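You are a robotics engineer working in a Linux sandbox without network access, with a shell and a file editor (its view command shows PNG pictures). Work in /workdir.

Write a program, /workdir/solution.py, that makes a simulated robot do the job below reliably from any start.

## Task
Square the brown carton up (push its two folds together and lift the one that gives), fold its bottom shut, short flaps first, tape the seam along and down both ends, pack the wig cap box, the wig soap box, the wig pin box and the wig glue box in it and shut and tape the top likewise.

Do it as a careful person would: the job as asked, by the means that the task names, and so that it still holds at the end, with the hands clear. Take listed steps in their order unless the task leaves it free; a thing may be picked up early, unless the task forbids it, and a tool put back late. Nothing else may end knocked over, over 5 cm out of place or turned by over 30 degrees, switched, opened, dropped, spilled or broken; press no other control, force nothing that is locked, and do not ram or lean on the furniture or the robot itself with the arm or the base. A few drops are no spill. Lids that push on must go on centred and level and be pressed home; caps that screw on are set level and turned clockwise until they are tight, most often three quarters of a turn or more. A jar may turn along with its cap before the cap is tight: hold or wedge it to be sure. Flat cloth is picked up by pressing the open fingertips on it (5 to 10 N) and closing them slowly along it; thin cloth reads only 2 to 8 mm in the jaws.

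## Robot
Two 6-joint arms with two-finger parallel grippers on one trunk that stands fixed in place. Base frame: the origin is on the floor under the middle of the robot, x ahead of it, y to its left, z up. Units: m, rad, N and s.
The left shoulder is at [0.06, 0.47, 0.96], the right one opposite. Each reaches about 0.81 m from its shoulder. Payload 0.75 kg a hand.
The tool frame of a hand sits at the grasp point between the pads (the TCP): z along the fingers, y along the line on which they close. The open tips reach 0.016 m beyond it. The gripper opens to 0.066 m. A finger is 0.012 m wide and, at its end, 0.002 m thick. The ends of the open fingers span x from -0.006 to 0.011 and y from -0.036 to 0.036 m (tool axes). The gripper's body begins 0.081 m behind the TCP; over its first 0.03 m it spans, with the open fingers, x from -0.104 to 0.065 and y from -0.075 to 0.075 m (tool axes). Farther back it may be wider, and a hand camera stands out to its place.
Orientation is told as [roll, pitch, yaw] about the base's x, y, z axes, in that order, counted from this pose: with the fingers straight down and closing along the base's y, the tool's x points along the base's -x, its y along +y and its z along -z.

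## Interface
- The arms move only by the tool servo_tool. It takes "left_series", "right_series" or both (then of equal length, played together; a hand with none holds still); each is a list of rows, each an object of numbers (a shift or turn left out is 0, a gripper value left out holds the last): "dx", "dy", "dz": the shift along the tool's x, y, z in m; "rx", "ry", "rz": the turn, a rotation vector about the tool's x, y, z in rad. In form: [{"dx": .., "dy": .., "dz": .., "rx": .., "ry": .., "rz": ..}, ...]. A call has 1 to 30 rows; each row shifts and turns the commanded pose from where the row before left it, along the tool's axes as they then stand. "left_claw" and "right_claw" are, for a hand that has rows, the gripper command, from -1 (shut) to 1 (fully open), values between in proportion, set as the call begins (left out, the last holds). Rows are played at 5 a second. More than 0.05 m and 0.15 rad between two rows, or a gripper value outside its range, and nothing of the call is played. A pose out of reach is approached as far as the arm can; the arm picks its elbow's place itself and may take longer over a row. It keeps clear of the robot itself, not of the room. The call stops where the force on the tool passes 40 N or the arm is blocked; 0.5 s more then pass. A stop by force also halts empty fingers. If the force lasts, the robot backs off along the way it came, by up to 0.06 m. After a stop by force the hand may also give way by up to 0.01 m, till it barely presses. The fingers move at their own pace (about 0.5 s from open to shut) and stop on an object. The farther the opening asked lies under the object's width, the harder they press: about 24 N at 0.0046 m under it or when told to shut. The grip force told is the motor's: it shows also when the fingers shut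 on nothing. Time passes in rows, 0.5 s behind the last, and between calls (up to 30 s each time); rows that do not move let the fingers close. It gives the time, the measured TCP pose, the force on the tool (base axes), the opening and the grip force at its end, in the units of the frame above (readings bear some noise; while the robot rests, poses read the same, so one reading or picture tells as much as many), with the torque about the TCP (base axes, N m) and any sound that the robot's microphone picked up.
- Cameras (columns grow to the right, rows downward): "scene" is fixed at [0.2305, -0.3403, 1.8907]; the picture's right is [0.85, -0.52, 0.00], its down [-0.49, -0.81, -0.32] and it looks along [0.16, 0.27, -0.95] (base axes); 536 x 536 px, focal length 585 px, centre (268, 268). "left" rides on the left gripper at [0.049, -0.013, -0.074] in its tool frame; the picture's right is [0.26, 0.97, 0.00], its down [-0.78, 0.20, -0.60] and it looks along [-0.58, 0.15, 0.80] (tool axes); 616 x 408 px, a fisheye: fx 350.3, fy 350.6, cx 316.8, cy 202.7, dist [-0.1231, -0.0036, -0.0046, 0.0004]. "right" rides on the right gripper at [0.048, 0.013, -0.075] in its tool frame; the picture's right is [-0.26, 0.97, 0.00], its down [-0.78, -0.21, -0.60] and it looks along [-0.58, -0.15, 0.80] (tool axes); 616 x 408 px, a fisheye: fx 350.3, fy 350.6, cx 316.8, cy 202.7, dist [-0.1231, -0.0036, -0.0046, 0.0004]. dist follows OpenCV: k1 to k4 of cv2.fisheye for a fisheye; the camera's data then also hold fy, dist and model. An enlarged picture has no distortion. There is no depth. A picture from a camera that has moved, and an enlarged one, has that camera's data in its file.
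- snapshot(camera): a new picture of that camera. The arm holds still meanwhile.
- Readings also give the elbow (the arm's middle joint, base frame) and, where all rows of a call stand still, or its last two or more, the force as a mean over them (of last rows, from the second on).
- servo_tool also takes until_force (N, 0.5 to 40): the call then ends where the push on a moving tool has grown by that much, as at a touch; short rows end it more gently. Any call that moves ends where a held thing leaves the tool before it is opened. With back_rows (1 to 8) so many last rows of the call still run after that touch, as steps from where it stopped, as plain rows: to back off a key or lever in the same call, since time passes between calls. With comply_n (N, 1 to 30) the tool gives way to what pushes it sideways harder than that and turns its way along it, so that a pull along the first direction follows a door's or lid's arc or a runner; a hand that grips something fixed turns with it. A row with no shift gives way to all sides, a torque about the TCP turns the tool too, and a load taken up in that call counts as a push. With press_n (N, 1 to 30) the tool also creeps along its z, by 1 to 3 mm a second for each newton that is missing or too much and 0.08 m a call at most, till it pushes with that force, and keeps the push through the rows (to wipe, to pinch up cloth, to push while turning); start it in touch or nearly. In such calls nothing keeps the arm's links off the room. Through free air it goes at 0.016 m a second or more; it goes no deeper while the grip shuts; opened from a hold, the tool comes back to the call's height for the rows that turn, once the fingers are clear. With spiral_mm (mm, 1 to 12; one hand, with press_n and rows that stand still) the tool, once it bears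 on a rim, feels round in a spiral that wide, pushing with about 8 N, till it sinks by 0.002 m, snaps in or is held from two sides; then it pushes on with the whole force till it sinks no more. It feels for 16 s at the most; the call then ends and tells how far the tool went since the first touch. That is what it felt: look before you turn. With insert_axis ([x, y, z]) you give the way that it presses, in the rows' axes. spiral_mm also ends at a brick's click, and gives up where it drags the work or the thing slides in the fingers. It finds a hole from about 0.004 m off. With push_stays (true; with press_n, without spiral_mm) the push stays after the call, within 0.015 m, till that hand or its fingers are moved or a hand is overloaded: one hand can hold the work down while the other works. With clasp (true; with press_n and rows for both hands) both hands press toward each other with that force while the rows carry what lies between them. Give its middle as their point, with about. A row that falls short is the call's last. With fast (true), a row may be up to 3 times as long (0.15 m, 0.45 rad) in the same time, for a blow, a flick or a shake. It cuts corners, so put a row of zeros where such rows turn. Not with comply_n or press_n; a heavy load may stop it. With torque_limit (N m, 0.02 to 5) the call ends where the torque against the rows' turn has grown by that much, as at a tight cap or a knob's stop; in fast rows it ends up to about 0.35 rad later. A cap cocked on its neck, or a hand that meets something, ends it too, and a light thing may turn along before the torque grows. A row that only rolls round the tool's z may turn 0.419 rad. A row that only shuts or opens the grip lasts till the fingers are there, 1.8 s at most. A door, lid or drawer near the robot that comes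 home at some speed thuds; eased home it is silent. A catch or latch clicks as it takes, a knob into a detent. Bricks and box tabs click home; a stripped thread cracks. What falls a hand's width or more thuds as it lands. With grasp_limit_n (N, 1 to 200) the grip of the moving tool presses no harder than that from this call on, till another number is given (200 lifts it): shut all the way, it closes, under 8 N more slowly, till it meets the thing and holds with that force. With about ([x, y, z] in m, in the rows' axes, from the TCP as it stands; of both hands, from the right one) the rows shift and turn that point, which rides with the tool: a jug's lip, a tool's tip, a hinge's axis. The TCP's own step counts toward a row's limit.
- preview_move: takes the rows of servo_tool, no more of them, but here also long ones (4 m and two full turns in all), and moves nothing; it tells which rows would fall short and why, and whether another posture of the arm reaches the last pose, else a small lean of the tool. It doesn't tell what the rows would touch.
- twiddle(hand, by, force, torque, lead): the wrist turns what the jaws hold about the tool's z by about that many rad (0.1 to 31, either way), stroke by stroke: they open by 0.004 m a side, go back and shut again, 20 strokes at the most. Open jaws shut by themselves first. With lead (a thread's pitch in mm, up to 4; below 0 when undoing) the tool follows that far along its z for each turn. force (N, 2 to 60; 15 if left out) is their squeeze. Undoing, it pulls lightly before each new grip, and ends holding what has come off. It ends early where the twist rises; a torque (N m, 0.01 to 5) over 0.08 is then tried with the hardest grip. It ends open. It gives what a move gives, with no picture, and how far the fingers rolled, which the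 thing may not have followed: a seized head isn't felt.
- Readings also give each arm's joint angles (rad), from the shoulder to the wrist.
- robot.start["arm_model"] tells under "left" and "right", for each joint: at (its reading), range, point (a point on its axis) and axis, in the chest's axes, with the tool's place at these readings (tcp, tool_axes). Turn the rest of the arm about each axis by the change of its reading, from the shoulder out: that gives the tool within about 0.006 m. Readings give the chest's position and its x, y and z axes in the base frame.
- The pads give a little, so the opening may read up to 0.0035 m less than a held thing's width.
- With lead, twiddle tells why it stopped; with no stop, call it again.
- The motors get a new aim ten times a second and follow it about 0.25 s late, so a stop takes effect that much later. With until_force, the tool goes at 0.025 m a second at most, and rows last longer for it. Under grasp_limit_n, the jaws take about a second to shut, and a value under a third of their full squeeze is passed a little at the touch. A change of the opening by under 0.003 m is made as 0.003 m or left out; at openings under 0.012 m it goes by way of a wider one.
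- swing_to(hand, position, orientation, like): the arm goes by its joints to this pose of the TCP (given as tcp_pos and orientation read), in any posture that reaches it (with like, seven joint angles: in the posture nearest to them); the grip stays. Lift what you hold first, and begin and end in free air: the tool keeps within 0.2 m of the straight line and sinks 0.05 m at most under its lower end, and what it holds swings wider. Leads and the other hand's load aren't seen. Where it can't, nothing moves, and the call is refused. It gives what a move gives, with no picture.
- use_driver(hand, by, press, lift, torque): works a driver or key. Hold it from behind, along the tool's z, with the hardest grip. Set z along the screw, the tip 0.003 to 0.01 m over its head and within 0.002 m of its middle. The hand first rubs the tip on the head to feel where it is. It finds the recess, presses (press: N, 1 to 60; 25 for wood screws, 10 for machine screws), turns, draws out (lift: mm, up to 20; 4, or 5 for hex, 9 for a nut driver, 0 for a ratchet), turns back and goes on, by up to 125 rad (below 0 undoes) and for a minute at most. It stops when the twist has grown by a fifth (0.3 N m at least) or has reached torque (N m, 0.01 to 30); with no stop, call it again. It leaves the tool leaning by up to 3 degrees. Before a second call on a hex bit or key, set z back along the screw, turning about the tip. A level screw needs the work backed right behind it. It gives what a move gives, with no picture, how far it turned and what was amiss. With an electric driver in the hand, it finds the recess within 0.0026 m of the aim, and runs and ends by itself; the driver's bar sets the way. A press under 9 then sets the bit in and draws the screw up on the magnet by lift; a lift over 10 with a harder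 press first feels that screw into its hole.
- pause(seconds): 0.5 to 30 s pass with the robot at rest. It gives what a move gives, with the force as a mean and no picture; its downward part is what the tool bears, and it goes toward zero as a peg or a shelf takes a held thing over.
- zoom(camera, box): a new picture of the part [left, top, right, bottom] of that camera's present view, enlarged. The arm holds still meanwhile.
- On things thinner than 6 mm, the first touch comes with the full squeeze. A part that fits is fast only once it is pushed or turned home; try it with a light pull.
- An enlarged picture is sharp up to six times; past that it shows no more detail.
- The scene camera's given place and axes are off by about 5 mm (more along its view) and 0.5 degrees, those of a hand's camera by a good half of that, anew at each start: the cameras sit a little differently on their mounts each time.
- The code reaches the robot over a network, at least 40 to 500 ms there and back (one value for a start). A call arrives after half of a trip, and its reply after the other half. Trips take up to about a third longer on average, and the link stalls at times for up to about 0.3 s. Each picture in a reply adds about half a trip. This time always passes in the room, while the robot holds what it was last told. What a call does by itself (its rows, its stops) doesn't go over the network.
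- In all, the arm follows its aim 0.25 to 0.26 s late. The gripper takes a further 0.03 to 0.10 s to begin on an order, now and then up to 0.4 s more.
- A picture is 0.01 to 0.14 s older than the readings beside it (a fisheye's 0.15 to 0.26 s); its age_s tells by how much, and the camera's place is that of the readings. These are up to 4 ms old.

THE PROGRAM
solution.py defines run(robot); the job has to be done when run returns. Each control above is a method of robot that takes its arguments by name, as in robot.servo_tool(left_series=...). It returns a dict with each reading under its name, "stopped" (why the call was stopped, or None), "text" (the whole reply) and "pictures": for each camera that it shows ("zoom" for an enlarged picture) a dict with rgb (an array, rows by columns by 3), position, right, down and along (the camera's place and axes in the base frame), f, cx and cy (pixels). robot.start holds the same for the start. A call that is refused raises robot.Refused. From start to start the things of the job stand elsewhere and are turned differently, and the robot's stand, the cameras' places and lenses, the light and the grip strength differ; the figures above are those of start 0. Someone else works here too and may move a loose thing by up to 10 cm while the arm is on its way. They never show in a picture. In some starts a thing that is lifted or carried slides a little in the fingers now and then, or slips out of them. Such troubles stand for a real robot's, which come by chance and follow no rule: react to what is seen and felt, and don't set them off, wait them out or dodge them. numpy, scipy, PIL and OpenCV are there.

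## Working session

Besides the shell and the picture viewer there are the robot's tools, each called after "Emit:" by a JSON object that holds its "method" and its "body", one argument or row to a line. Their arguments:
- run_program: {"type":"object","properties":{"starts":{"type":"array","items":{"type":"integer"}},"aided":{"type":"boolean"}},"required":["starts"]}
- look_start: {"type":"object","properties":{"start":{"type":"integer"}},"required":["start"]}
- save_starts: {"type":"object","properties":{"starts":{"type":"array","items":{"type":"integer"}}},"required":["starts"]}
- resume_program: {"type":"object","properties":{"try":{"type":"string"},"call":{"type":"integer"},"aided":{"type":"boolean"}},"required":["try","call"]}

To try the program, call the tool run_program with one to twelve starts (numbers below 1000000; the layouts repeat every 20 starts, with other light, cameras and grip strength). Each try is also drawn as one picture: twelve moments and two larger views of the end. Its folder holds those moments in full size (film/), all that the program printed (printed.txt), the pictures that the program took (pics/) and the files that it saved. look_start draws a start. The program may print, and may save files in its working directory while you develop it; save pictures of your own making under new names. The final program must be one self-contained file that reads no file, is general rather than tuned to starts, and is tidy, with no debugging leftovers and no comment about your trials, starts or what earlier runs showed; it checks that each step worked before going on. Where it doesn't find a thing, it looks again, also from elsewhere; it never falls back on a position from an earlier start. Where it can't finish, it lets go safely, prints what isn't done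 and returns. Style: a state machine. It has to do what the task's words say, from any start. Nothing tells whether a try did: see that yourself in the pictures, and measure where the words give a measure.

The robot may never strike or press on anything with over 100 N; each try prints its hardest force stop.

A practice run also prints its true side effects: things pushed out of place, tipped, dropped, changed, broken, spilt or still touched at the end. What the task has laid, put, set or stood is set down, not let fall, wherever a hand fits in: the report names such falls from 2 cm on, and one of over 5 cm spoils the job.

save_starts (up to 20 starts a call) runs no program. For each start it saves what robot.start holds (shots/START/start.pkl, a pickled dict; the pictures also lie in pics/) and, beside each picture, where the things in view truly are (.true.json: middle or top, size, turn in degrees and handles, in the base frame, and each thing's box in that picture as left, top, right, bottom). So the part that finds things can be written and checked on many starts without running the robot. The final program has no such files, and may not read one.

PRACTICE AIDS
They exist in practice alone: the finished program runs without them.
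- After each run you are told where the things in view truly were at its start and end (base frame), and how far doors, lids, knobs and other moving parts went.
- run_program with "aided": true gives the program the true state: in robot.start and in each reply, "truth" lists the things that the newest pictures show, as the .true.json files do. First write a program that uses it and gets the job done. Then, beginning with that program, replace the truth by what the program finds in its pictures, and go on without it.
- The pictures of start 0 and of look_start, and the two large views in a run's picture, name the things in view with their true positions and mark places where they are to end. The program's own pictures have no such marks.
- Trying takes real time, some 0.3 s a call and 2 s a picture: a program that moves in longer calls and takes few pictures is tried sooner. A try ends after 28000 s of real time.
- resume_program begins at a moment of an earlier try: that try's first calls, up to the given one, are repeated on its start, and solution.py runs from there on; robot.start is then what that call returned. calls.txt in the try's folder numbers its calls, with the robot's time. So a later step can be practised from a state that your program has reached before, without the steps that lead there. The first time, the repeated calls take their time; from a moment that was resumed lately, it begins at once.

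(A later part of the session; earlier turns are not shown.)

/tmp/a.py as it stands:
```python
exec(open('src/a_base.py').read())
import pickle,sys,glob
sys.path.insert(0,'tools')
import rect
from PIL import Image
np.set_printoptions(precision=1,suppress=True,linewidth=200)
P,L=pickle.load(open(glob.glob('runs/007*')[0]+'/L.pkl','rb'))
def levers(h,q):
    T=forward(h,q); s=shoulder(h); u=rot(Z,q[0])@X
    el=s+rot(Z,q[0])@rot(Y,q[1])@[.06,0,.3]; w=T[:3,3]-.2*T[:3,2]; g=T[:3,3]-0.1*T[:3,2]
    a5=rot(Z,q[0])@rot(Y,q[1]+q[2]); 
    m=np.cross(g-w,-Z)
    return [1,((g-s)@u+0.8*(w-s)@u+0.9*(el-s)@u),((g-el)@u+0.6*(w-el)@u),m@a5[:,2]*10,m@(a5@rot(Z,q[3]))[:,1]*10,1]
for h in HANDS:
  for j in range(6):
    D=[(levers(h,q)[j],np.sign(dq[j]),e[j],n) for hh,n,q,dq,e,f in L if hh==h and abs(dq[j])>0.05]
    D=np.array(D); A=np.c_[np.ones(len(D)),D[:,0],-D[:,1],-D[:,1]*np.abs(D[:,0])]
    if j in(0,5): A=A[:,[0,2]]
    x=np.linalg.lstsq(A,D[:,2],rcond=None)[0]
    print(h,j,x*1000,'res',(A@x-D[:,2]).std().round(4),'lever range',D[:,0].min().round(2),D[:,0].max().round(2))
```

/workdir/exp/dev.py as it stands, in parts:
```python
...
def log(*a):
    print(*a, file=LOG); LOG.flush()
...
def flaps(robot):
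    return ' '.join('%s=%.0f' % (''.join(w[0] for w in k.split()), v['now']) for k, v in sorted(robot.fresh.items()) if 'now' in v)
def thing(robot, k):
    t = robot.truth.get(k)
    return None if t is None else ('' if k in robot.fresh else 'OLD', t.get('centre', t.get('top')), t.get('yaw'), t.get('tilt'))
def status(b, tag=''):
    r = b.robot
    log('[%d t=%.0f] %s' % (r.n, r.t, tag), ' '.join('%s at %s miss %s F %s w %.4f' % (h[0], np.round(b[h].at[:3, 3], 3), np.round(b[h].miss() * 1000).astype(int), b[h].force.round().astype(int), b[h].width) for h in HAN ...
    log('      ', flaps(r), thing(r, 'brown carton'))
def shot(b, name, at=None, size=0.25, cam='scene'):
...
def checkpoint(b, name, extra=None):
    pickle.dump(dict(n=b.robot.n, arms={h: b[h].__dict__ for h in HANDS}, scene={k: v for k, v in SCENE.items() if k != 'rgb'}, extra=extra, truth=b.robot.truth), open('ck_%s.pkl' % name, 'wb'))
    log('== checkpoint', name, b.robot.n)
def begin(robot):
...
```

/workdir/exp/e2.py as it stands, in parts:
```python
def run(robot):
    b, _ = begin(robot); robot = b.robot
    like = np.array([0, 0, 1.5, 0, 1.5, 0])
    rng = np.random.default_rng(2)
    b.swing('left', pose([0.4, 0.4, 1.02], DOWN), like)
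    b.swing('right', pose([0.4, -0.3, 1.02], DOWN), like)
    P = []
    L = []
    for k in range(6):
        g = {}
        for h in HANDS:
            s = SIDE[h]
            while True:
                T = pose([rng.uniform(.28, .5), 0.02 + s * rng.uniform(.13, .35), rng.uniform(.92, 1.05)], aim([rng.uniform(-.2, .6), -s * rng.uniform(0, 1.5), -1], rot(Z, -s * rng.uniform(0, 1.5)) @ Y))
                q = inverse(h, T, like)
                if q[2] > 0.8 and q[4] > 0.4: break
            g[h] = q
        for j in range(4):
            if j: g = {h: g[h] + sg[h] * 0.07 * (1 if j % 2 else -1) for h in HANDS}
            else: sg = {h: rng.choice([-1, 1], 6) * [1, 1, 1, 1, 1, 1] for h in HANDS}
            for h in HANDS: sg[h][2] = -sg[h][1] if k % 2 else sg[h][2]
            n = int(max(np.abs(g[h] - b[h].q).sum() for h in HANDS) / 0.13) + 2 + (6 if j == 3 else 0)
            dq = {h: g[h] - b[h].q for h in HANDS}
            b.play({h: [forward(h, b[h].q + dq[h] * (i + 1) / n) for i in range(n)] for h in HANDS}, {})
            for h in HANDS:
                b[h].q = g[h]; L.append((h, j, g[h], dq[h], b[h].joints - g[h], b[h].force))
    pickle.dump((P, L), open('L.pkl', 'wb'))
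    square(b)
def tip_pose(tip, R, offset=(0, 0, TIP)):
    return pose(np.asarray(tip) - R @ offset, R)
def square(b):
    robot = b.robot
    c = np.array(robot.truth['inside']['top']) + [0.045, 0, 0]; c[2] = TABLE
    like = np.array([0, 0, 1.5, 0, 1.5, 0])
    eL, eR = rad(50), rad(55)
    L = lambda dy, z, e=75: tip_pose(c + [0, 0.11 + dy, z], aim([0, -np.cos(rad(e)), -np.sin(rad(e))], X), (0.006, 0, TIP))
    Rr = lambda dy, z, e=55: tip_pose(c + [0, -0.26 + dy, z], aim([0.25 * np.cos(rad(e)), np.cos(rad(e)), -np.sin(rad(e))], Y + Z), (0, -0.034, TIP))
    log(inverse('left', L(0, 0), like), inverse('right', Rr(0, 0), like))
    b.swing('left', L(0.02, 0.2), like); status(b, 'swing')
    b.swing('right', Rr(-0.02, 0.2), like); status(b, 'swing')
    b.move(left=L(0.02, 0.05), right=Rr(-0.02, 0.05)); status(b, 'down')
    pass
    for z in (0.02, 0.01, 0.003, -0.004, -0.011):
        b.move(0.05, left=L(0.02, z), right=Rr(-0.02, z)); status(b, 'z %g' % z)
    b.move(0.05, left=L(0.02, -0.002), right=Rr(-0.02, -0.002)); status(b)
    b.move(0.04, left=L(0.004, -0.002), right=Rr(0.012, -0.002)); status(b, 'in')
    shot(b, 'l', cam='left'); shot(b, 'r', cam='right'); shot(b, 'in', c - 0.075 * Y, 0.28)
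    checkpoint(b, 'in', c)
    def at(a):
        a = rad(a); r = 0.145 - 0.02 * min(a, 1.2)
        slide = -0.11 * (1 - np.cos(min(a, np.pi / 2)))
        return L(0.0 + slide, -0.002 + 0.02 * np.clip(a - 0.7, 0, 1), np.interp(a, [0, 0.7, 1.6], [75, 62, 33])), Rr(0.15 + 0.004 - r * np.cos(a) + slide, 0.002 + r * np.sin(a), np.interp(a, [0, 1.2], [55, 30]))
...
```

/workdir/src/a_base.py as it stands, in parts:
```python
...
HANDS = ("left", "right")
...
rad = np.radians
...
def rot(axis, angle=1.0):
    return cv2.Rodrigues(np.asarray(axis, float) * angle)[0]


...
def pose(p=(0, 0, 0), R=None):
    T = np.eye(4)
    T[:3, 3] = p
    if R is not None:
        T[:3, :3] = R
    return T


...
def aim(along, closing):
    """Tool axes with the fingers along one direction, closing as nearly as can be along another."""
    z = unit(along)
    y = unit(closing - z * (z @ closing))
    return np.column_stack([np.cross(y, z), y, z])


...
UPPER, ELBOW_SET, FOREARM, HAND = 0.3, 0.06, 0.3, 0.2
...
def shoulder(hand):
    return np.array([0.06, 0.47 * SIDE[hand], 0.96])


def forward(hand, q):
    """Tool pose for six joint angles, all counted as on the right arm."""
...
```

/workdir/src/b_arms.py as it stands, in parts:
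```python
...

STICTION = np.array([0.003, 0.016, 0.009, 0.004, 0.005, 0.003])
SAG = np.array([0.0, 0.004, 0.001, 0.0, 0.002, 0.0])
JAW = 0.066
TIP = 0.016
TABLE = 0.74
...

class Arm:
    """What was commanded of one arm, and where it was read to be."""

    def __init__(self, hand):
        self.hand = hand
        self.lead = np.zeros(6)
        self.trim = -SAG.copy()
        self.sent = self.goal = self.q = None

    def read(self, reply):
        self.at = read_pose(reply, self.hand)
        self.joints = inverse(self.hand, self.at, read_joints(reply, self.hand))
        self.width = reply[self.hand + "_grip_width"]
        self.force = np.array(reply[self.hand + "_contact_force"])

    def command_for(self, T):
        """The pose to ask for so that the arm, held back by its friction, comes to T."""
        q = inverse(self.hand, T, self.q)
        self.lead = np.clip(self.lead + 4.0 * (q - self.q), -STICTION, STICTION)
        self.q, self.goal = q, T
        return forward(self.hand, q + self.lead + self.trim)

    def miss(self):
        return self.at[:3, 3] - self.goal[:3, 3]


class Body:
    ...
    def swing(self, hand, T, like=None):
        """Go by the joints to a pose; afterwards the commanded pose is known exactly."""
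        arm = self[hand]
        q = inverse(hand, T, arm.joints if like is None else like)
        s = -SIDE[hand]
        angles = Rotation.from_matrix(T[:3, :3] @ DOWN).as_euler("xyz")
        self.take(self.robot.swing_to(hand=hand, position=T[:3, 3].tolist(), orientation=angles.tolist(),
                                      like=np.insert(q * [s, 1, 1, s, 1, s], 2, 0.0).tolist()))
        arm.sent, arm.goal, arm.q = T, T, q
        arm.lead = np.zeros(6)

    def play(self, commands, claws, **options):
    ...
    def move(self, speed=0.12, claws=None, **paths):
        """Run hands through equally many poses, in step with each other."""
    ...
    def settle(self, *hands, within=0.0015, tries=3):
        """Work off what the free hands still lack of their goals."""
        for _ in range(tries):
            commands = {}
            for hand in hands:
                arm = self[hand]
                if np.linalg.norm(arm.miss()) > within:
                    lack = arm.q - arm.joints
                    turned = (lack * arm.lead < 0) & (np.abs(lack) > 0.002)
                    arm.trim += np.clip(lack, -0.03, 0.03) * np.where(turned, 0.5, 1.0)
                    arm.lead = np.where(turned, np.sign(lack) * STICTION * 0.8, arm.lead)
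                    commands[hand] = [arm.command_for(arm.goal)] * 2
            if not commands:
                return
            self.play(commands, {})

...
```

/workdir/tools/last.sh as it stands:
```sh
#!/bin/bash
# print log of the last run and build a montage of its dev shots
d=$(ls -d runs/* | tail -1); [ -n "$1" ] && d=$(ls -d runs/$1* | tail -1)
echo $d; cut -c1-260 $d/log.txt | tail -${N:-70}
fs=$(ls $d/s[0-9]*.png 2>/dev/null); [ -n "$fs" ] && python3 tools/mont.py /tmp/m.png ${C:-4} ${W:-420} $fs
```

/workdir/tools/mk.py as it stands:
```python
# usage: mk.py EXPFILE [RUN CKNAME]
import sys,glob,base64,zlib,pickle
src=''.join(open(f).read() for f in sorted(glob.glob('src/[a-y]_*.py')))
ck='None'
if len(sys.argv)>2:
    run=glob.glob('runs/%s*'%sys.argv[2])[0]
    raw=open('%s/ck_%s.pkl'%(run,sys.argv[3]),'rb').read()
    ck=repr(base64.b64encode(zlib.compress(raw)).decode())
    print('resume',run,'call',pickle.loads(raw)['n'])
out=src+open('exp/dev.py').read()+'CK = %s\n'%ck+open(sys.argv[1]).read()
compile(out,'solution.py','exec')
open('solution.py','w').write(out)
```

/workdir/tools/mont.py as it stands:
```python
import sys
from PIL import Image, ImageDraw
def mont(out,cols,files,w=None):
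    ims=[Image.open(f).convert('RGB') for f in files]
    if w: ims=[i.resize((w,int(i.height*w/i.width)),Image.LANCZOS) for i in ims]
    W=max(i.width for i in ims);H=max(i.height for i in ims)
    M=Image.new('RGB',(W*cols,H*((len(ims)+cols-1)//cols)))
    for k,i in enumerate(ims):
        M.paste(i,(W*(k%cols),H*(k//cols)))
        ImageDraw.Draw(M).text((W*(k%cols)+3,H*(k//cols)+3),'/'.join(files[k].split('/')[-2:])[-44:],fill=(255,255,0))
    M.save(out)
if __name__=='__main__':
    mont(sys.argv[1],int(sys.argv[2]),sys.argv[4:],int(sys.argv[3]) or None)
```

Emit:
{"method": "run_program", "body": {
  "starts": [0],
  "aided": true
}}

```text
start 0: the program crashed; ended at 84 s after 34 calls; force stops 1, the hardest at 40 N; side effects: none; picture: runs/007_start0/film.png
truly, at the start (base frame, m): wig cap box middle [0.391, -0.276, 0.761], turned -79.0 degrees; brown carton inside top [0.455, 0.165, 0.818], turned -90.0 degrees; wig soap box middle [0.475, -0.256, 0.76], turned -78.0 degrees; wig pin box middle [0.555, -0.238, 0.758], turned -76.0 degrees; wig glue box middle [0.625, -0.222, 0.759], turned -75.0 degrees; brown carton front bottom flap middle [0.411, 0.165, 0.742], turned to 0.0 degrees (shut 90.0, open 0.0); brown carton left bottom flap middle [0.415, 0.2, 0.748], turned to 0.0 degrees (shut 90.0, open 0.0); brown carton back bottom flap middle [0.411, 0.015, 0.751], turned to 0.0 degrees (shut 90.0, open 0.0); brown carton left wall middle [0.5, 0.2, 0.748], turned to 2.0 degrees (shut 90.0, open 0.0); brown carton back wall middle [0.5, 0.015, 0.751], turned to 178.0 degrees (shut 90.0, open 0.0); brown carton right wall middle [0.5, -0.02, 0.744], turned to 2.0 degrees (shut 90.0, open 0.0); brown carton left top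 flap middle [0.585, 0.2, 0.748], turned to 0.0 degrees (shut 90.0, open 0.0); brown carton front top flap middle [0.589, 0.165, 0.742], turned to 0.0 degrees (shut 90.0, open 0.0); brown carton back top flap middle [0.589, 0.015, 0.751], turned to 0.0 degrees (shut 90.0, open 0.0); red tape gun middle [0.501, 0.411, 0.773], turned 3.0 degrees; packing tray middle [0.505, 0.411, 0.745], turned -87.0 degrees
truly, at the end (base frame, m): wig cap box middle [0.391, -0.276, 0.761], turned -79.0 degrees; brown carton inside top [0.455, 0.165, 0.818], turned -90.0 degrees; wig soap box middle [0.475, -0.256, 0.76], turned -78.0 degrees; wig pin box middle [0.555, -0.238, 0.758], turned -76.0 degrees; wig glue box middle [0.625, -0.222, 0.759], turned -75.0 degrees; brown carton right wall middle [0.5, -0.02, 0.744], turned to 2.0 degrees (shut 90.0, open 0.0); brown carton left wall middle [0.5, 0.2, 0.748], turned to 2.0 degrees (shut 90.0, open 0.0); brown carton back wall middle [0.5, 0.015, 0.751], turned to 178.0 degrees (shut 90.0, open 0.0); brown carton right bottom flap middle [0.415, -0.02, 0.744], turned to -0.0 degrees (shut 90.0, open 0.0); packing tray middle [0.505, 0.411, 0.745], turned -87.0 degrees; brown carton right top flap middle [0.585, -0.02, 0.744], turned to -0.0 degrees (shut 90.0, open 0.0); red tape gun middle [0.501, 0.411, 0.773], turned 3.0 degrees; brown carton left bottom flap middle [0.415, 0.2, 0.748], turned to 0.0 degrees (shut 90.0, open 0.0); brown carton left top flap middle [0.585, 0.2, 0.748], turned to 0.0 degrees (shut 90.0, open 0.0); brown carton back bottom flap middle [0.411, 0.015, 0.751], turned to 0.0 degrees (shut 90.0, open 0.0); brown carton back top flap middle [0.589, 0.015, 0.751], turned to 0.0 degrees (shut 90.0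, open 0.0)
truly, parts that move: brown carton front bottom flap turns from 90 (shut) to 0 (open) degrees: 0 at the start, 0 to 0 on the way, 0 at the end; brown carton left bottom flap turns from 90 (shut) to 0 (open) degrees: 0 at the start, 0 to 0 on the way, 0 at the end; brown carton back bottom flap turns from 90 (shut) to 0 (open) degrees: 0 at the start, 0 to 0 on the way, 0 at the end; brown carton left wall turns from 90 (shut) to 0 (open) degrees: 2 at the start, 2 to 2 on the way, 2 at the end; brown carton back wall turns from 90 (shut) to 0 (open) degrees: 178 at the start, 178 to 178 on the way, 178 at the end; brown carton right wall turns from 90 (shut) to 0 (open) degrees: 2 at the start, 2 to 2 on the way, 2 at the end; brown carton left top flap turns from 90 (shut) to 0 (open) degrees: 0 at the start, 0 to 0 on the way, 0 at the end; brown carton front top flap turns from 90 (shut) to 0 (open) degrees: 0 at the start, 0 to 0 on the way, 0 at the end
Traceback (most recent call last):
  File "solution.py", line 331, in run
    square(b)
    ~~~~~~^^^
  File "solution.py", line 347, in square
    b.move(0.05, left=L(0.02, z), right=Rr(-0.02, z)); status(b, 'z %g' % z)
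    ~~~~~~^^^^^^^^^^^^^^^^^^^^^^^^^^^^^^^^^^^^^^^^^^^
  File "solution.py", line 219, in move
    self.play(commands, claws or {})
    ~~~~~~~~~^^^^^^^^^^^^^^^^^^^^^^^
  File "solution.py", line 204, in play
    raise Trouble("the move was stopped: %s" % self.reply["stopped"])
<run_path>.Trouble: the move was stopped: stopped in row 1 (right hand): the force on the tool passed its limit at 40 N (the readings are from after the stop); the commanded pose is now the measured one
```

```bash
cd /workdir; sed -i 's/runs\/006/runs\/007/; /^out=/d; /^for k,(T,c)/d; /out.append/d; /np.hstack(out)/d' /tmp/a.py; python3 /tmp/a.py; C=5 W=380 tools/last.sh
```

```text
left 0 [0.7 2.9] res 0.0016 lever range 1.0 1.0
left 1 [ 1.1 21.7  6.6 15.3] res 0.002 lever range 0.36 1.07
left 2 [ 1.9 13.3  4.8  6.8] res 0.0031 lever range 0.42 0.49
left 3 [-0.5  5.5 10.2 -9.3] res 0.0026 lever range 0.45 0.78
left 4 [-1.4  3.8  5.8 -8.9] res 0.003 lever range -0.25 0.17
left 5 [0.1 3.4] res 0.0038 lever range 1.0 1.0
right 0 [0.9 3.2] res 0.002 lever range 1.0 1.0
right 1 [ 0.8 23.7  6.6 14.2] res 0.0019 lever range 0.48 0.96
right 2 [ 6.1 -2.2 12.8 -9.6] res 0.0024 lever range 0.33 0.52
right 3 [-1.2  7.6  0.   9.8] res 0.0024 lever range -0.61 0.03
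right 4 [0.3 4.6 3.  0.5] res 0.0032 lever range -0.51 0.43
right 5 [1.8 3. ] res 0.0038 lever range 1.0 1.0
runs/007_start0
[-0.3181  0.7025  1.598  -0.3536  0.7894  1.4966] [0.5992 0.823  1.4134 0.8134 0.5646 0.0421]
[28 t=75] swing l at [0.499 0.292 0.937] miss [ -1  -1 -20] F [20 -6  0] w 0.0660 r at [ 0.42  -0.139  0.915] miss [  20  161 -105] F [-14  -7  -1] w 0.0660
       bbf=0 bw=178 fbf=0 ftf=0 lbf=0 ltf=0 lw=2 rw=2 None
[29 t=77] swing l at [0.498 0.293 0.936] miss [ -2  -1 -21] F [19 -6  0] w 0.0660 r at [ 0.494 -0.099  0.963] miss [-4 -2 -9] F [-16 -10  -2] w 0.0660
       bbf=0 btf=0 bw=178 fbf=0 ftf=0 lbf=0 ltf=0 lw=2 rw=2 None
[30 t=79] down l at [0.495 0.295 0.798] miss [-5  2 -9] F [ 4 -1  5] w 0.0660 r at [ 0.494 -0.099  0.811] miss [ -4  -3 -11] F [4 2 5] w 0.0660
       bbf=0 btf=0 bw=178 fbf=0 lbf=0 ltf=0 lw=2 rw=2 None
[31 t=80] z 0.02 l at [0.494 0.295 0.768] miss [-6  2 -9] F [ 5 -1  5] w 0.0660 r at [ 0.494 -0.099  0.781] miss [ -5  -3 -12] F [3 2 5] w 0.0660
       bbf=0 btf=0 bw=178 fbf=0 lbf=0 ltf=0 lw=2 rw=2 None
[32 t=81] z 0.01 l at [0.494 0.295 0.758] miss [-6  2 -9] F [ 2 -1  7] w 0.0658 r at [ 0.495 -0.099  0.776] miss [-4 -3 -6] F [-7 -6 12] w 0.0657
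       bbf=0 btf=0 bw=178 fbf=0 lbf=0 ltf=0 lw=2 rw=2 None
[33 t=82] z 0.003 l at [0.495 0.295 0.757] miss [-5  2 -3] F [-9  3 17] w 0.0646 r at [ 0.497 -0.098  0.776] miss [-2 -2  1] F [-20 -16  22] w 0.0657
       bbf=0 btf=0 bw=178 fbf=0 lbf=0 ltf=0 lw=2 rw=2 None
  !! call 34 servo_tool stopped: stopped in row 1 (right hand): the force on the tool passed its limit at 40 N (the readings are from after the stop); the commanded pose is now the measured one
  .. call 34 servo_tool ['stops so far: 1, the hardest at 40 N', 'stopped in row 1 (right hand): the force on the tool passed its limit at 40 N (the readings are from after the stop); the commanded pose is now the measured one']
```

View /tmp/m.png

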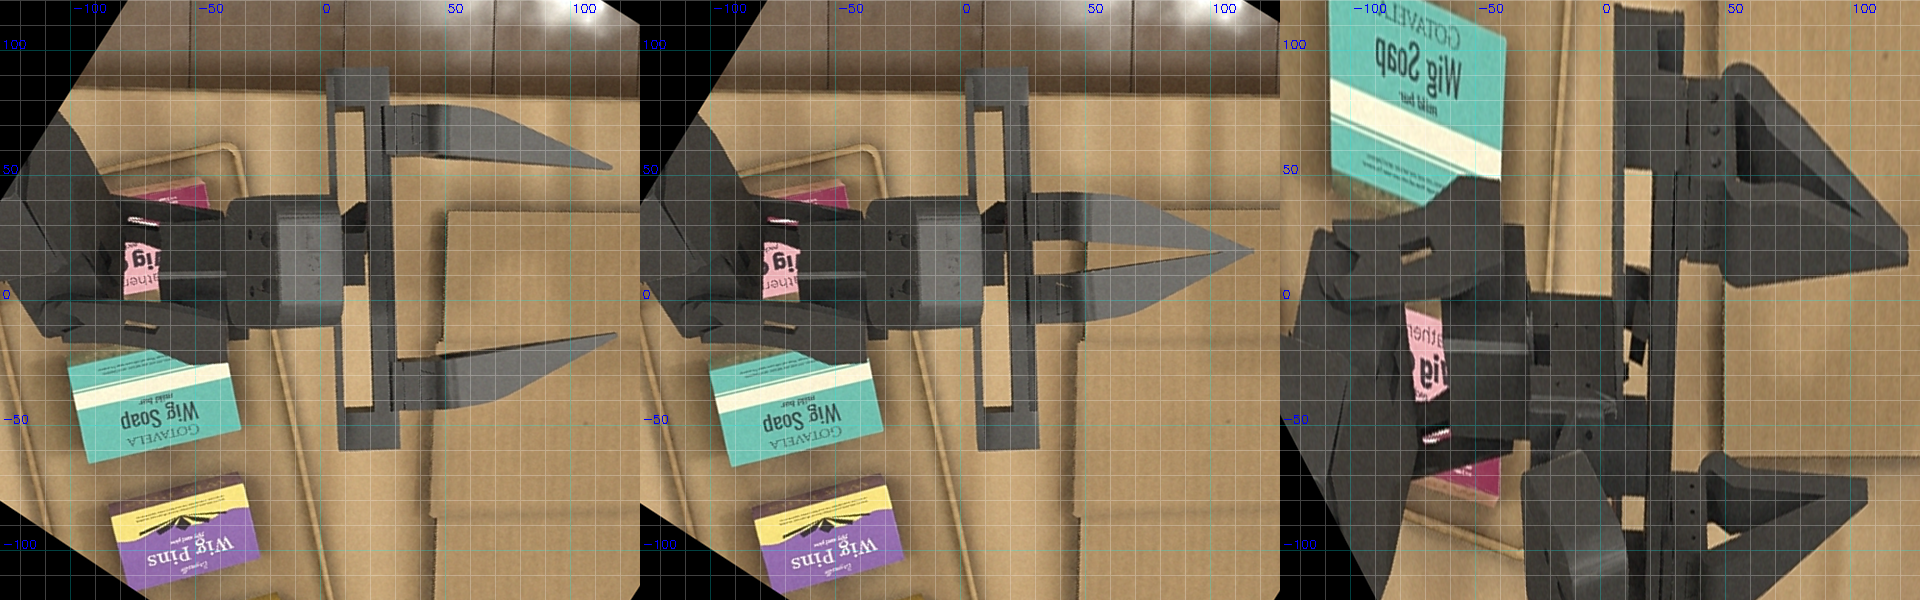

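```bash
cd /workdir; python3 - <<'E'
s=open('src/b_arms.py').read()
s=s.replace("""STICTION = np.array([0.003, 0.016, 0.009, 0.004, 0.005, 0.003])
SAG = np.array([0.0, 0.004, 0.001, 0.0, 0.002, 0.0])
""","")
s=s.replace('''class Arm:
''','''def yielding(hand, q, T):
    """How far each joint sags under the arm's weight, and how far its friction holds it back."""
    base, top = rot(Z, q[0]), shoulder(hand)
    out = base[:, 0]
    elbow = top + base @ rot(Y, q[1]) @ [ELBOW_SET, 0, UPPER]
    wrist, palm = T[:3, 3] - HAND * T[:3, 2], T[:3, 3] - 0.1 * T[:3, 2]
    fore = base @ rot(Y, q[1] + q[2])
    droop = np.cross(T[:3, 2], -Z)
    at_shoulder = ((palm - top) + 0.8 * (wrist - top) + 0.9 * (elbow - top)) @ out
    at_elbow = ((palm - elbow) + 0.6 * (wrist - elbow)) @ out
    sag = [0, 1 + 22.5 * at_shoulder, 14 * at_elbow, 6.5 * droop @ fore[:, 2], 4 * droop @ (fore @ rot(Z, q[3]))[:, 1], 0]
    friction = [3, 6.4 + 14.5 * abs(at_shoulder), 4.6 + 7 * abs(at_elbow), 4.5, 4, 3]
    return np.array(sag) / 1000, np.array(friction) / 1000


class Arm:
''')
s=s.replace("self.trim = -SAG.copy()","self.trim = np.zeros(6)")
s=s.replace("""        self.lead = np.clip(self.lead + 4.0 * (q - self.q), -STICTION, STICTION)
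        self.q, self.goal = q, T
        return forward(self.hand, q + self.lead + self.trim)
""","""        sag, self.friction = yielding(self.hand, q, T)
        self.lead = np.clip(self.lead + 5.0 * (q - self.q), -self.friction, self.friction)
        self.trim *= np.exp(-np.abs(q - self.q).max() / 0.3)
        self.q, self.goal = q, T
        return forward(self.hand, q - sag + self.lead + self.trim)
""")
s=s.replace("np.sign(lack) * STICTION * 0.8","np.sign(lack) * arm.friction * 0.8")
s=s.replace("""        arm.sent, arm.goal, arm.q = T, T, q
        arm.lead = np.zeros(6)
""","""        arm.restart(T)
""")
s=s.replace('''    def miss(self):''','''    def restart(self, sent):
        """Go on from where the arm is, given what it was last commanded."""
        self.sent, self.goal, self.q = sent, self.at, self.joints
        self.lead, self.trim = np.zeros(6), np.zeros(6)

    def miss(self):''')
open('src/b_arms.py','w').write(s)
e=open('exp/e2.py').read()
e=e[e.index('def tip_pose'):].replace("def square(b):\n    robot = b.robot\n","def run(robot):\n    b, _ = begin(robot); robot = b.robot\n")
e=e.replace("(0.02, 0.01, 0.003, -0.004, -0.011)","(0.01, 0.001)").replace("-0.002","0.0")
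open('exp/e1.py','w').write(e)
E
sed -i 's|^fs=|python3 -c "from PIL import Image; Image.new(\\"RGB\\",(8,8)).save(\\"/tmp/m.png\\")"\nfs=|' tools/last.sh
python3 tools/mk.py exp/e1.py
```

```text
(no output)
```

Emit:
{"method": "run_program", "body": {
  "starts": [0],
  "aided": true
}}

```text
start 0: the program ran to its end; ended at 33 s after 25 calls; force stops 0; side effects: carton right is still touched; picture: runs/008_start0/film.png
truly, at the start (base frame, m): wig cap box middle [0.391, -0.276, 0.761], turned -79.0 degrees; brown carton inside top [0.455, 0.165, 0.818], turned -90.0 degrees; wig soap box middle [0.475, -0.256, 0.76], turned -78.0 degrees; wig pin box middle [0.555, -0.238, 0.758], turned -76.0 degrees; wig glue box middle [0.625, -0.222, 0.759], turned -75.0 degrees; brown carton front bottom flap middle [0.411, 0.165, 0.742], turned to 0.0 degrees (shut 90.0, open 0.0); brown carton left bottom flap middle [0.415, 0.2, 0.748], turned to 0.0 degrees (shut 90.0, open 0.0); brown carton back bottom flap middle [0.411, 0.015, 0.751], turned to 0.0 degrees (shut 90.0, open 0.0); brown carton left wall middle [0.5, 0.2, 0.748], turned to 2.0 degrees (shut 90.0, open 0.0); brown carton back wall middle [0.5, 0.015, 0.751], turned to 178.0 degrees (shut 90.0, open 0.0); brown carton right wall middle [0.5, -0.02, 0.744], turned to 2.0 degrees (shut 90.0, open 0.0); brown carton left top flap middle [0.585, 0.2, 0.748], turned to 0.0 degrees (shut 90.0, open 0.0); brown carton front top flap middle [0.589, 0.165, 0.742], turned to 0.0 degrees (shut 90.0, open 0.0); brown carton back top flap middle [0.589, 0.015, 0.751], turned to 0.0 degrees (shut 90.0, open 0.0); red tape gun middle [0.501, 0.411, 0.773], turned 3.0 degrees;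 packing tray middle [0.505, 0.411, 0.745], turned -87.0 degrees
truly, at the end (base frame, m): brown carton middle [0.5, 0.104, 0.776], turned -91.0 degrees; wig cap box middle [0.391, -0.276, 0.761], turned -79.0 degrees; brown carton inside top [0.456, 0.129, 0.849], turned -91.0 degrees; wig soap box middle [0.475, -0.256, 0.76], turned -78.0 degrees; wig pin box middle [0.555, -0.238, 0.758], turned -76.0 degrees; wig glue box middle [0.625, -0.222, 0.759], turned -75.0 degrees; brown carton right wall middle [0.496, -0.072, 0.836], turned to 2.0 degrees (shut 90.0, open 0.0); brown carton left wall middle [0.501, 0.139, 0.771], turned to 2.0 degrees (shut 90.0, open 0.0); brown carton right bottom flap middle [0.411, -0.069, 0.836], turned to -0.0 degrees (shut 90.0, open 0.0); brown carton back wall middle [0.497, -0.036, 0.831], turned to 178.0 degrees (shut 90.0, open 0.0); brown carton left top flap middle [0.586, 0.137, 0.771], turned to 0.0 degrees (shut 90.0, open 0.0); brown carton left bottom flap middle [0.416, 0.141, 0.771], turned to 0.0 degrees (shut 90.0, open 0.0); brown carton right top flap middle [0.581, -0.073, 0.836], turned to -0.0 degrees (shut 90.0, open 0.0); brown carton back bottom flap middle [0.408, -0.034, 0.831], turned to 0.0 degrees (shut 90.0, open 0.0); brown carton front top flap middle [0.589, 0.101, 0.776], turned to 0.0 degrees (shut 90.0, open 0.0); brown carton back top flap middle [0.586, -0.038, 0.831], turned to 0.0 degrees (shut 90.0, open 0.0)
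truly, parts that move: brown carton front bottom flap turns from 90 (shut) to 0 (open) degrees: 0 at the start, 0 to 0 on the way, -0 at the end; brown carton left bottom flap turns from 90 (shut) to 0 (open) degrees: 0 at the start, 0 to 0 on the way, 0 at the end; brown carton back bottom flap turns from 90 (shut) to 0 (open) degrees: 0 at the start, 0 to 0 on the way, 0 at the end; brown carton left wall turns from 90 (shut) to 0 (open) degrees: 2 at the start, 2 to 2 on the way, 2 at the end; brown carton back wall turns from 90 (shut) to 0 (open) degrees: 178 at the start, 178 to 178 on the way, 178 at the end; brown carton right wall turns from 90 (shut) to 0 (open) degrees: 2 at the start, 2 to 2 on the way, 2 at the end; brown carton left top flap turns from 90 (shut) to 0 (open) degrees: 0 at the start, 0 to 0 on the way, 0 at the end; brown carton front top flap turns from 90 (shut) to 0 (open) degrees: 0 at the start, 0 to 0 on the way, 0 at the end
```

```bash
cd /workdir; C=5 W=380 tools/last.sh
```

```text
runs/008_start0
[-0.3181  0.7025  1.598  -0.3536  0.7894  1.4966] [0.5992 0.823  1.4134 0.8134 0.5646 0.0421]
[1 t=2] swing l at [0.499 0.293 0.955] miss [0 0 0] F [ 2 -2  6] w 0.0660
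       bbf=0 btf=0 bw=178 fbf=0 ftf=0 lbf=0 ltf=0 lw=2 rw=2 None
[2 t=5] swing l at [0.499 0.293 0.954] miss [ 0  1 -1] F [ 1 -1  5] w 0.0660 r at [ 0.496 -0.1    0.964] miss [0 0 0] F [-15 -10  -1] w 0.0660
       bbf=0 btf=0 bw=178 fbf=0 ftf=0 lbf=0 ltf=0 lw=2 rw=2 None
[3 t=7] down l at [0.5   0.293 0.807] miss [0 0 0] F [ 3 -1  5] w 0.0660 r at [ 0.497 -0.096  0.821] miss [-1  0 -1] F [5 1 5] w 0.0660
       bbf=0 btf=0 bw=178 fbf=0 ftf=0 lbf=0 ltf=0 lw=2 rw=2 None
[4 t=8] z 0.01 l at [0.5   0.293 0.766] miss [ 0  0 -1] F [ 2 -1  5] w 0.0660 r at [ 0.495 -0.096  0.78 ] miss [-3  0 -3] F [-10  -7   6] w 0.0660
       bbf=0 btf=0 bw=178 ftf=0 lbf=0 ltf=0 lw=2 rw=2 None
[5 t=9] z 0.001 l at [0.499 0.293 0.757] miss [-1  0 -1] F [-4  1  7] w 0.0658 r at [ 0.498 -0.095  0.777] miss [0 2 3] F [-14  -9   9] w 0.0658
       bbf=0 btf=0 bw=178 fbf=0 ftf=0 lbf=0 ltf=0 lw=2 rw=2 None
[6 t=10]  l at [0.499 0.293 0.757] miss [-1  0  0] F [-5  1  8] w 0.0657 r at [ 0.499 -0.095  0.777] miss [1 2 4] F [-14  -9  11] w 0.0658
       bbf=0 btf=0 bw=178 fbf=0 ftf=0 lbf=0 ltf=0 lw=2 rw=2 None
[7 t=12] in l at [0.502 0.285 0.757] miss [2 7 0] F [-16  12   8] w 0.0657 r at [ 0.506 -0.074  0.776] miss [  8 -10   4] F [-17 -19  12] w 0.0660
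       bbf=0 btf=0 bw=178 fbf=0 ftf=0 lbf=0 ltf=0 lw=2 rw=2 None
== checkpoint in 10
[12 t=14] a 10 l at [0.502 0.279 0.757] miss [2 6 0] F [3 4 7] w 0.0660 r at [ 0.501 -0.071  0.8  ] miss [ 3 -5 -1] F [18 10 -9] w 0.0660
       bbf=0 btf=0 bw=178 lbf=0 ltf=0 lw=2 rbf=-0 rtf=-0 ('', [0.498, 0.161, 0.753], -89.0, 5)
[14 t=16] a 25 l at [0.501 0.27  0.756] miss [ 1  5 -1] F [1 1 5] w 0.0660 r at [ 0.499 -0.065  0.834] miss [ 2 -3  0] F [17 10 -8] w 0.0660
       bbf=0 btf=0 bw=178 ftf=0 lbf=0 ltf=0 lw=2 rbf=-0 rtf=-0 ('', [0.499, 0.153, 0.766], -89.0, 11)
[16 t=18] a 45 l at [0.499 0.248 0.757] miss [-1  2 -1] F [-4  1  5] w 0.0660 r at [ 0.497 -0.056  0.869] miss [ 1 -1  0] F [16 12 -8] w 0.0660
       bbf=0 btf=0 bw=178 ftf=0 lbf=0 ltf=0 lw=2 rbf=-0 rtf=-0 rw=2 ('', [0.5, 0.136, 0.776], -88.0, 18)
[18 t=20] a 70 l at [0.501 0.211 0.766] miss [ 1  1 -1] F [-13   5   7] w 0.0660 r at [ 0.497 -0.052  0.892] miss [ 2 -1 -1] F [16 10 -9] w 0.0660
       bbf=0 btf=0 bw=178 ftf=0 lbf=0 ltf=0 lw=2 rbf=-0 rtf=-0 rw=2 ('', [0.499, 0.121, 0.783], -90.0, 22)
[20 t=22] a 90 l at [0.503 0.181 0.772] miss [3 6 1] F [-13  10  10] w 0.0660 r at [ 0.498 -0.05   0.899] miss [ 3 -3 -1] F [ 0 -5 -7] w 0.0660
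       bbf=0 btf=0 bw=178 ftf=0 lbf=0 ltf=0 lw=2 rbf=-0 rtf=-0 rw=2 ('', [0.5, 0.11, 0.787], -90.0, 24)
[22 t=23] a 100 l at [0.507 0.185 0.776] miss [ 7 10  2] F [7 6 0] w 0.0660 r at [ 0.508 -0.04   0.899] miss [ 13 -14   1] F [-11 -21   8] w 0.0660
       bbf=0 btf=0 bw=178 ftf=0 lbf=0 ltf=0 lw=2 rbf=-0 rtf=-0 rw=2 ('', [0.505, 0.121, 0.786], -90.0, 24)
== checkpoint a100 22
[24 t=27] released l at [0.5   0.205 0.793] miss [0 0 0] F [ 14  -5 -11] w 0.0660 r at [ 0.495 -0.126  0.896] miss [ 0  0 -2] F [15  8 -8] w 0.0660
       bbf=0 btf=0 bw=178 ftf=0 lbf=0 ltf=0 lw=2 rbf=-0 rtf=-0 rw=2 ('', [0.5, 0.104, 0.776], -91.0, 18)
[25 t=32] paused l at [0.5   0.205 0.793] miss [0 0 0] F [ 14  -5 -11] w 0.0660 r at [ 0.495 -0.126  0.896] miss [ 0  0 -2] F [15  8 -8] w 0.0660
       bbf=0 btf=0 bw=178 ftf=0 lbf=0 ltf=0 lw=2 rbf=-0 rtf=-0 rw=2 ('', [0.5, 0.104, 0.776], -91.0, 18)
```

View /tmp/m.png

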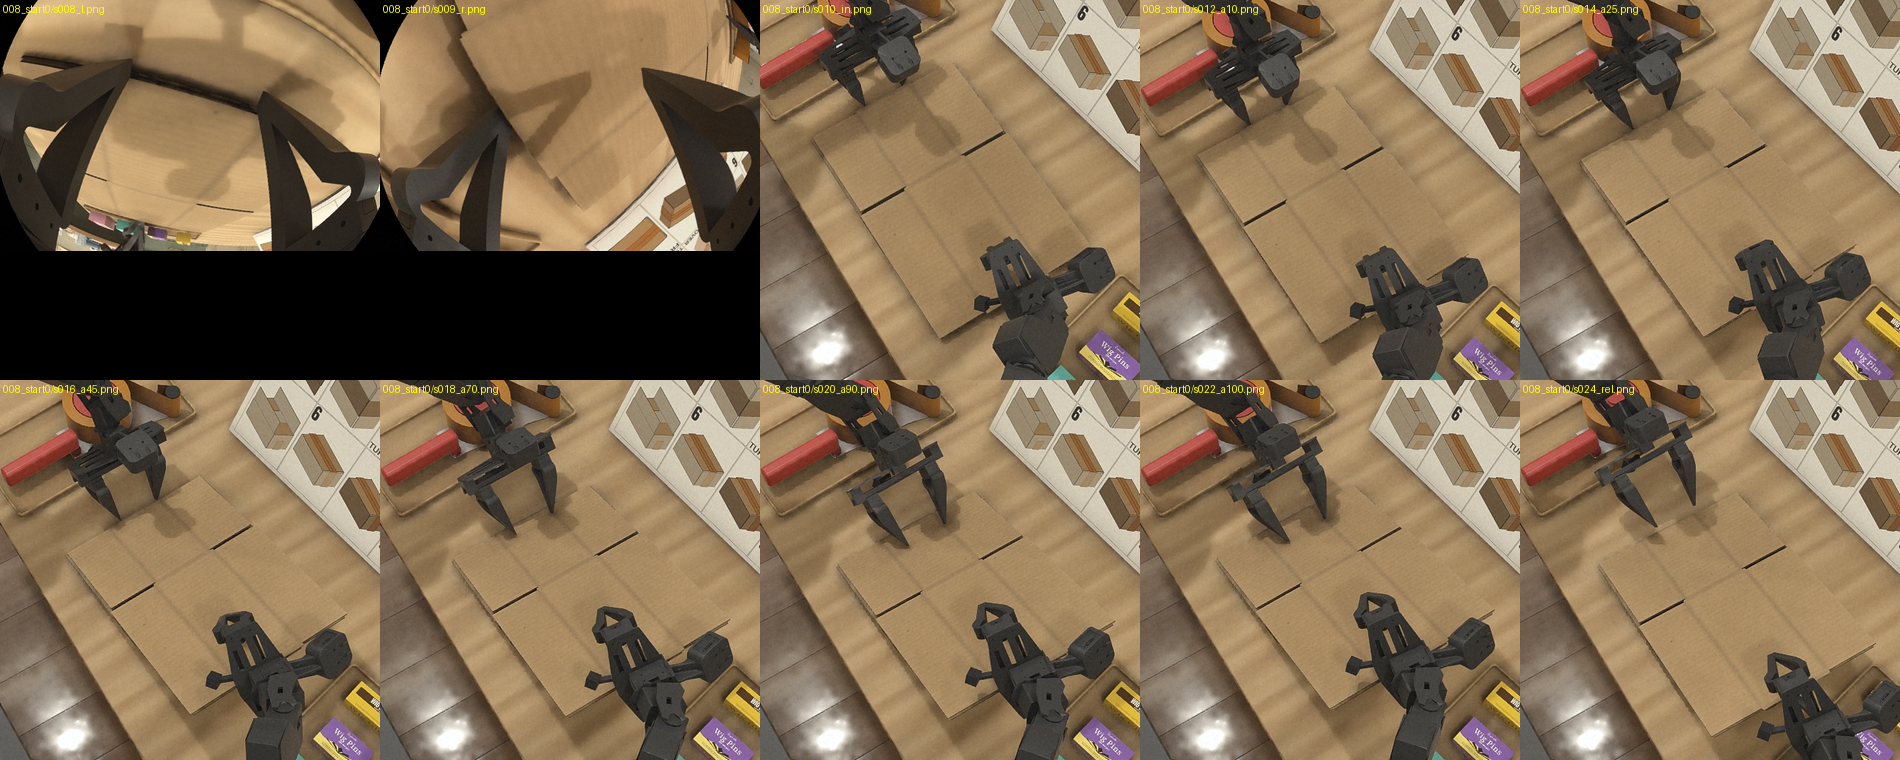

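```bash
cd /workdir
cat > exp/e3.py <<'E'
def tip_pose(tip, R, offset=(0, 0, TIP)):
    return pose(np.asarray(tip) - R @ offset, R)
def run(robot):
    b, _ = begin(robot); robot = b.robot
    like = np.array([0, 0, 1.5, 0, 1.5, 0])
    def centre():
        c = np.array(robot.truth['back wall']['centre']) + [0, 0.15, 0]; c[2] = TABLE; return c
    c = centre()
    L = lambda dy, z, e: tip_pose(c + [0, 0.11 + dy, z], aim([0, -np.cos(rad(e)), -np.sin(rad(e))], X), (0.006, 0, TIP))
    Rr = lambda dy, z, e: tip_pose(c + [0, -0.26 + dy, z], aim([0, np.cos(rad(e)), -np.sin(rad(e))], -X), (0.006, 0, TIP))
    b.swing('left', L(0.03, 0.15, 70), like)
    b.swing('right', Rr(-0.02, 0.15, 60), like)
    for eL, eR, h in ((68, 55, 0.001), (68, 55, 0.003), (68, 68, 0.004), (68, 68, 0.006), (75, 75, 0.006), (90, 90, 0.002), (63, 60, 0.002)):
        c = centre(); log('TRY', eL, eR, h, c)
        b.move(left=[L(0.025, 0.03, eL), L(0.022, 0.0, eL)], right=[Rr(-0.025, 0.03, eR), Rr(-0.022, h, eR)]); b.settle(*HANDS, within=0.001, tries=1); status(b, 'down')
        b.move(0.03, left=L(-0.003, 0, eL), right=Rr(0.005, h, eR)); status(b, 'in')
        shot(b, 'l', cam='left'); shot(b, 'r', cam='right'); robot.snapshot(camera='scene')
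        b.move(0.03, left=L(-0.005, 0, eL), right=Rr(0.009, h + 0.025, eR)); status(b, 'up')
        if robot.truth['back wall']['now'] < 176: checkpoint(b, 'open', (c, eL, eR, h))
        b.move(0.04, left=[L(0.0, 0, eL), L(0.025, 0.002, eL)], right=[Rr(0.0, h + 0.002, eR), Rr(-0.025, h + 0.002, eR)]); status(b, 'out')
E
python3 tools/mk.py exp/e3.py
```

```text
(no output)
```

Emit:
{"method": "run_program", "body": {
  "starts": [0],
  "aided": true
}}

```text
start 0: the program crashed; ended at 9 s after 5 calls; force stops 1, the hardest at 40 N; side effects: none; picture: runs/009_start0/film.png
truly, at the start (base frame, m): wig cap box middle [0.391, -0.276, 0.761], turned -79.0 degrees; brown carton inside top [0.455, 0.165, 0.818], turned -90.0 degrees; wig soap box middle [0.475, -0.256, 0.76], turned -78.0 degrees; wig pin box middle [0.555, -0.238, 0.758], turned -76.0 degrees; wig glue box middle [0.625, -0.222, 0.759], turned -75.0 degrees; brown carton front bottom flap middle [0.411, 0.165, 0.742], turned to 0.0 degrees (shut 90.0, open 0.0); brown carton left bottom flap middle [0.415, 0.2, 0.748], turned to 0.0 degrees (shut 90.0, open 0.0); brown carton back bottom flap middle [0.411, 0.015, 0.751], turned to 0.0 degrees (shut 90.0, open 0.0); brown carton left wall middle [0.5, 0.2, 0.748], turned to 2.0 degrees (shut 90.0, open 0.0); brown carton back wall middle [0.5, 0.015, 0.751], turned to 178.0 degrees (shut 90.0, open 0.0); brown carton right wall middle [0.5, -0.02, 0.744], turned to 2.0 degrees (shut 90.0, open 0.0); brown carton left top flap middle [0.585, 0.2, 0.748], turned to 0.0 degrees (shut 90.0, open 0.0); brown carton front top flap middle [0.589, 0.165, 0.742], turned to 0.0 degrees (shut 90.0, open 0.0); brown carton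 back top flap middle [0.589, 0.015, 0.751], turned to 0.0 degrees (shut 90.0, open 0.0); red tape gun middle [0.501, 0.411, 0.773], turned 3.0 degrees; packing tray middle [0.505, 0.411, 0.745], turned -87.0 degrees
truly, at the end (base frame, m): wig cap box middle [0.391, -0.276, 0.761], turned -79.0 degrees; brown carton inside top [0.455, 0.165, 0.818], turned -90.0 degrees; wig soap box middle [0.475, -0.256, 0.76], turned -78.0 degrees; wig pin box middle [0.555, -0.238, 0.758], turned -76.0 degrees; wig glue box middle [0.625, -0.222, 0.759], turned -75.0 degrees; brown carton left wall middle [0.5, 0.2, 0.748], turned to 2.0 degrees (shut 90.0, open 0.0); brown carton right wall middle [0.5, -0.02, 0.744], turned to 2.0 degrees (shut 90.0, open 0.0); brown carton left top flap middle [0.585, 0.2, 0.748], turned to 0.0 degrees (shut 90.0, open 0.0); packing tray middle [0.505, 0.411, 0.745], turned -87.0 degrees; brown carton right top flap middle [0.585, -0.02, 0.744], turned to -0.0 degrees (shut 90.0, open 0.0); brown carton left bottom flap middle [0.415, 0.2, 0.748], turned to 0.0 degrees (shut 90.0, open 0.0); brown carton right bottom flap middle [0.415, -0.02, 0.744], turned to -0.0 degrees (shut 90.0, open 0.0); brown carton back wall middle [0.5, 0.015, 0.751], turned to 178.0 degrees (shut 90.0, open 0.0); red tape gun middle [0.501, 0.411, 0.773], turned 3.0 degrees; order tray middle [0.508, -0.249, 0.745], turned -77.0 degrees; brown carton front top flap middle [0.589, 0.165, 0.742], turned to 0.0 degrees (shut 90.0, open 0.0)
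truly, parts that move: brown carton front bottom flap turns from 90 (shut) to 0 (open) degrees: 0 at the start, 0 to 0 on the way, 0 at the end; brown carton left bottom flap turns from 90 (shut) to 0 (open) degrees: 0 at the start, 0 to 0 on the way, 0 at the end; brown carton back bottom flap turns from 90 (shut) to 0 (open) degrees: 0 at the start, 0 to 0 on the way, 0 at the end; brown carton left wall turns from 90 (shut) to 0 (open) degrees: 2 at the start, 2 to 2 on the way, 2 at the end; brown carton back wall turns from 90 (shut) to 0 (open) degrees: 178 at the start, 178 to 178 on the way, 178 at the end; brown carton right wall turns from 90 (shut) to 0 (open) degrees: 2 at the start, 2 to 2 on the way, 2 at the end; brown carton left top flap turns from 90 (shut) to 0 (open) degrees: 0 at the start, 0 to 0 on the way, 0 at the end; brown carton front top flap turns from 90 (shut) to 0 (open) degrees: 0 at the start, 0 to 0 on the way, 0 at the end
Traceback (most recent call last):
  File "solution.py", line 338, in run
    b.move(0.03, left=L(-0.003, 0, eL), right=Rr(0.005, h, eR)); status(b, 'in')
    ~~~~~~^^^^^^^^^^^^^^^^^^^^^^^^^^^^^^^^^^^^^^^^^^^^^^^^^^^^^
  File "solution.py", line 238, in move
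    self.play(commands, claws or {})
    ~~~~~~~~~^^^^^^^^^^^^^^^^^^^^^^^
  File "solution.py", line 223, in play
    raise Trouble("the move was stopped: %s" % self.reply["stopped"])
<run_path>.Trouble: the move was stopped: stopped in row 4 (right hand): the force on the tool passed its limit at 40 N (the readings are from after the stop); the commanded pose is now the measured one
```

```bash
cd /workdir; python3 - <<'E'
s=open('exp/dev.py').read()
s=s.replace("""    log('[%d t=%.0f] %s' % (r.n, r.t, tag), ' '.join('%s at %s miss %s F %s w %.4f' % (h[0], np.round(b[h].at[:3, 3], 3), np.round(b[h].miss() * 1000).astype(int), b[h].force.round().astype(int), b[h].width) for h in HANDS if b[h].goal is not None))
    log('      ', flaps(r), thing(r, 'brown carton'))""","""    I = lambda v: ','.join('%d' % round(x) for x in v)
    log('[%d t%.0f] %s' % (r.n, r.t, tag), ' '.join('%s %s m %s F %s w%.0f' % (h[0].upper(), I(b[h].at[:3, 3] * 1000), I(b[h].miss() * 1000), I(b[h].force), b[h].width * 1000) for h in HANDS if b[h].goal is not None), '|', flaps(r), thing(r, 'brown carton') or '')""")
s=s.replace("if 'now' in v)","if 'now' in v and (abs(v['now']) > 0.6))")
s=s.replace("else ('' if k in robot.fresh else 'OLD', t.get('centre', t.get('top')), t.get('yaw'), t.get('tilt'))","else '%s%s y%s t%s' % ('' if k in robot.fresh else 'OLD', t.get('centre', t.get('top')), t.get('yaw'), t.get('tilt'))")
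open('exp/dev.py','w').write(s)
E
C=6 W=320 N=200 tools/last.sh | sed 's/[a-z][bt]f=-\?0 //g; s/ w 0.06[0-9]*//g; s/  */ /g' | grep -v out
```

```text
runs/009_start0
TRY 68 55 0.001 [0.5 0.165 0.74 ]
[4 t=8] down l at [0.5 0.296 0.756] miss [ 0 -1 -1] F [16 -4 -9] r at [ 0.502 -0.12 0.764] miss [2 1 6] F [-14 -14 22]
 bw=178 lw=2 rw=2 None
 !! call 5 servo_tool stopped: stopped in row 4 (right hand): the force on the tool passed its limit at 40 N (the readings are from after the stop); the commanded pose is now the measured one
 .. call 5 servo_tool ['stops so far: 1, the hardest at 40 N', 'stopped in row 4 (right hand): the force on the tool passed its limit at 40 N (the readings are from after the stop); the commanded pose is now the measured one']
```

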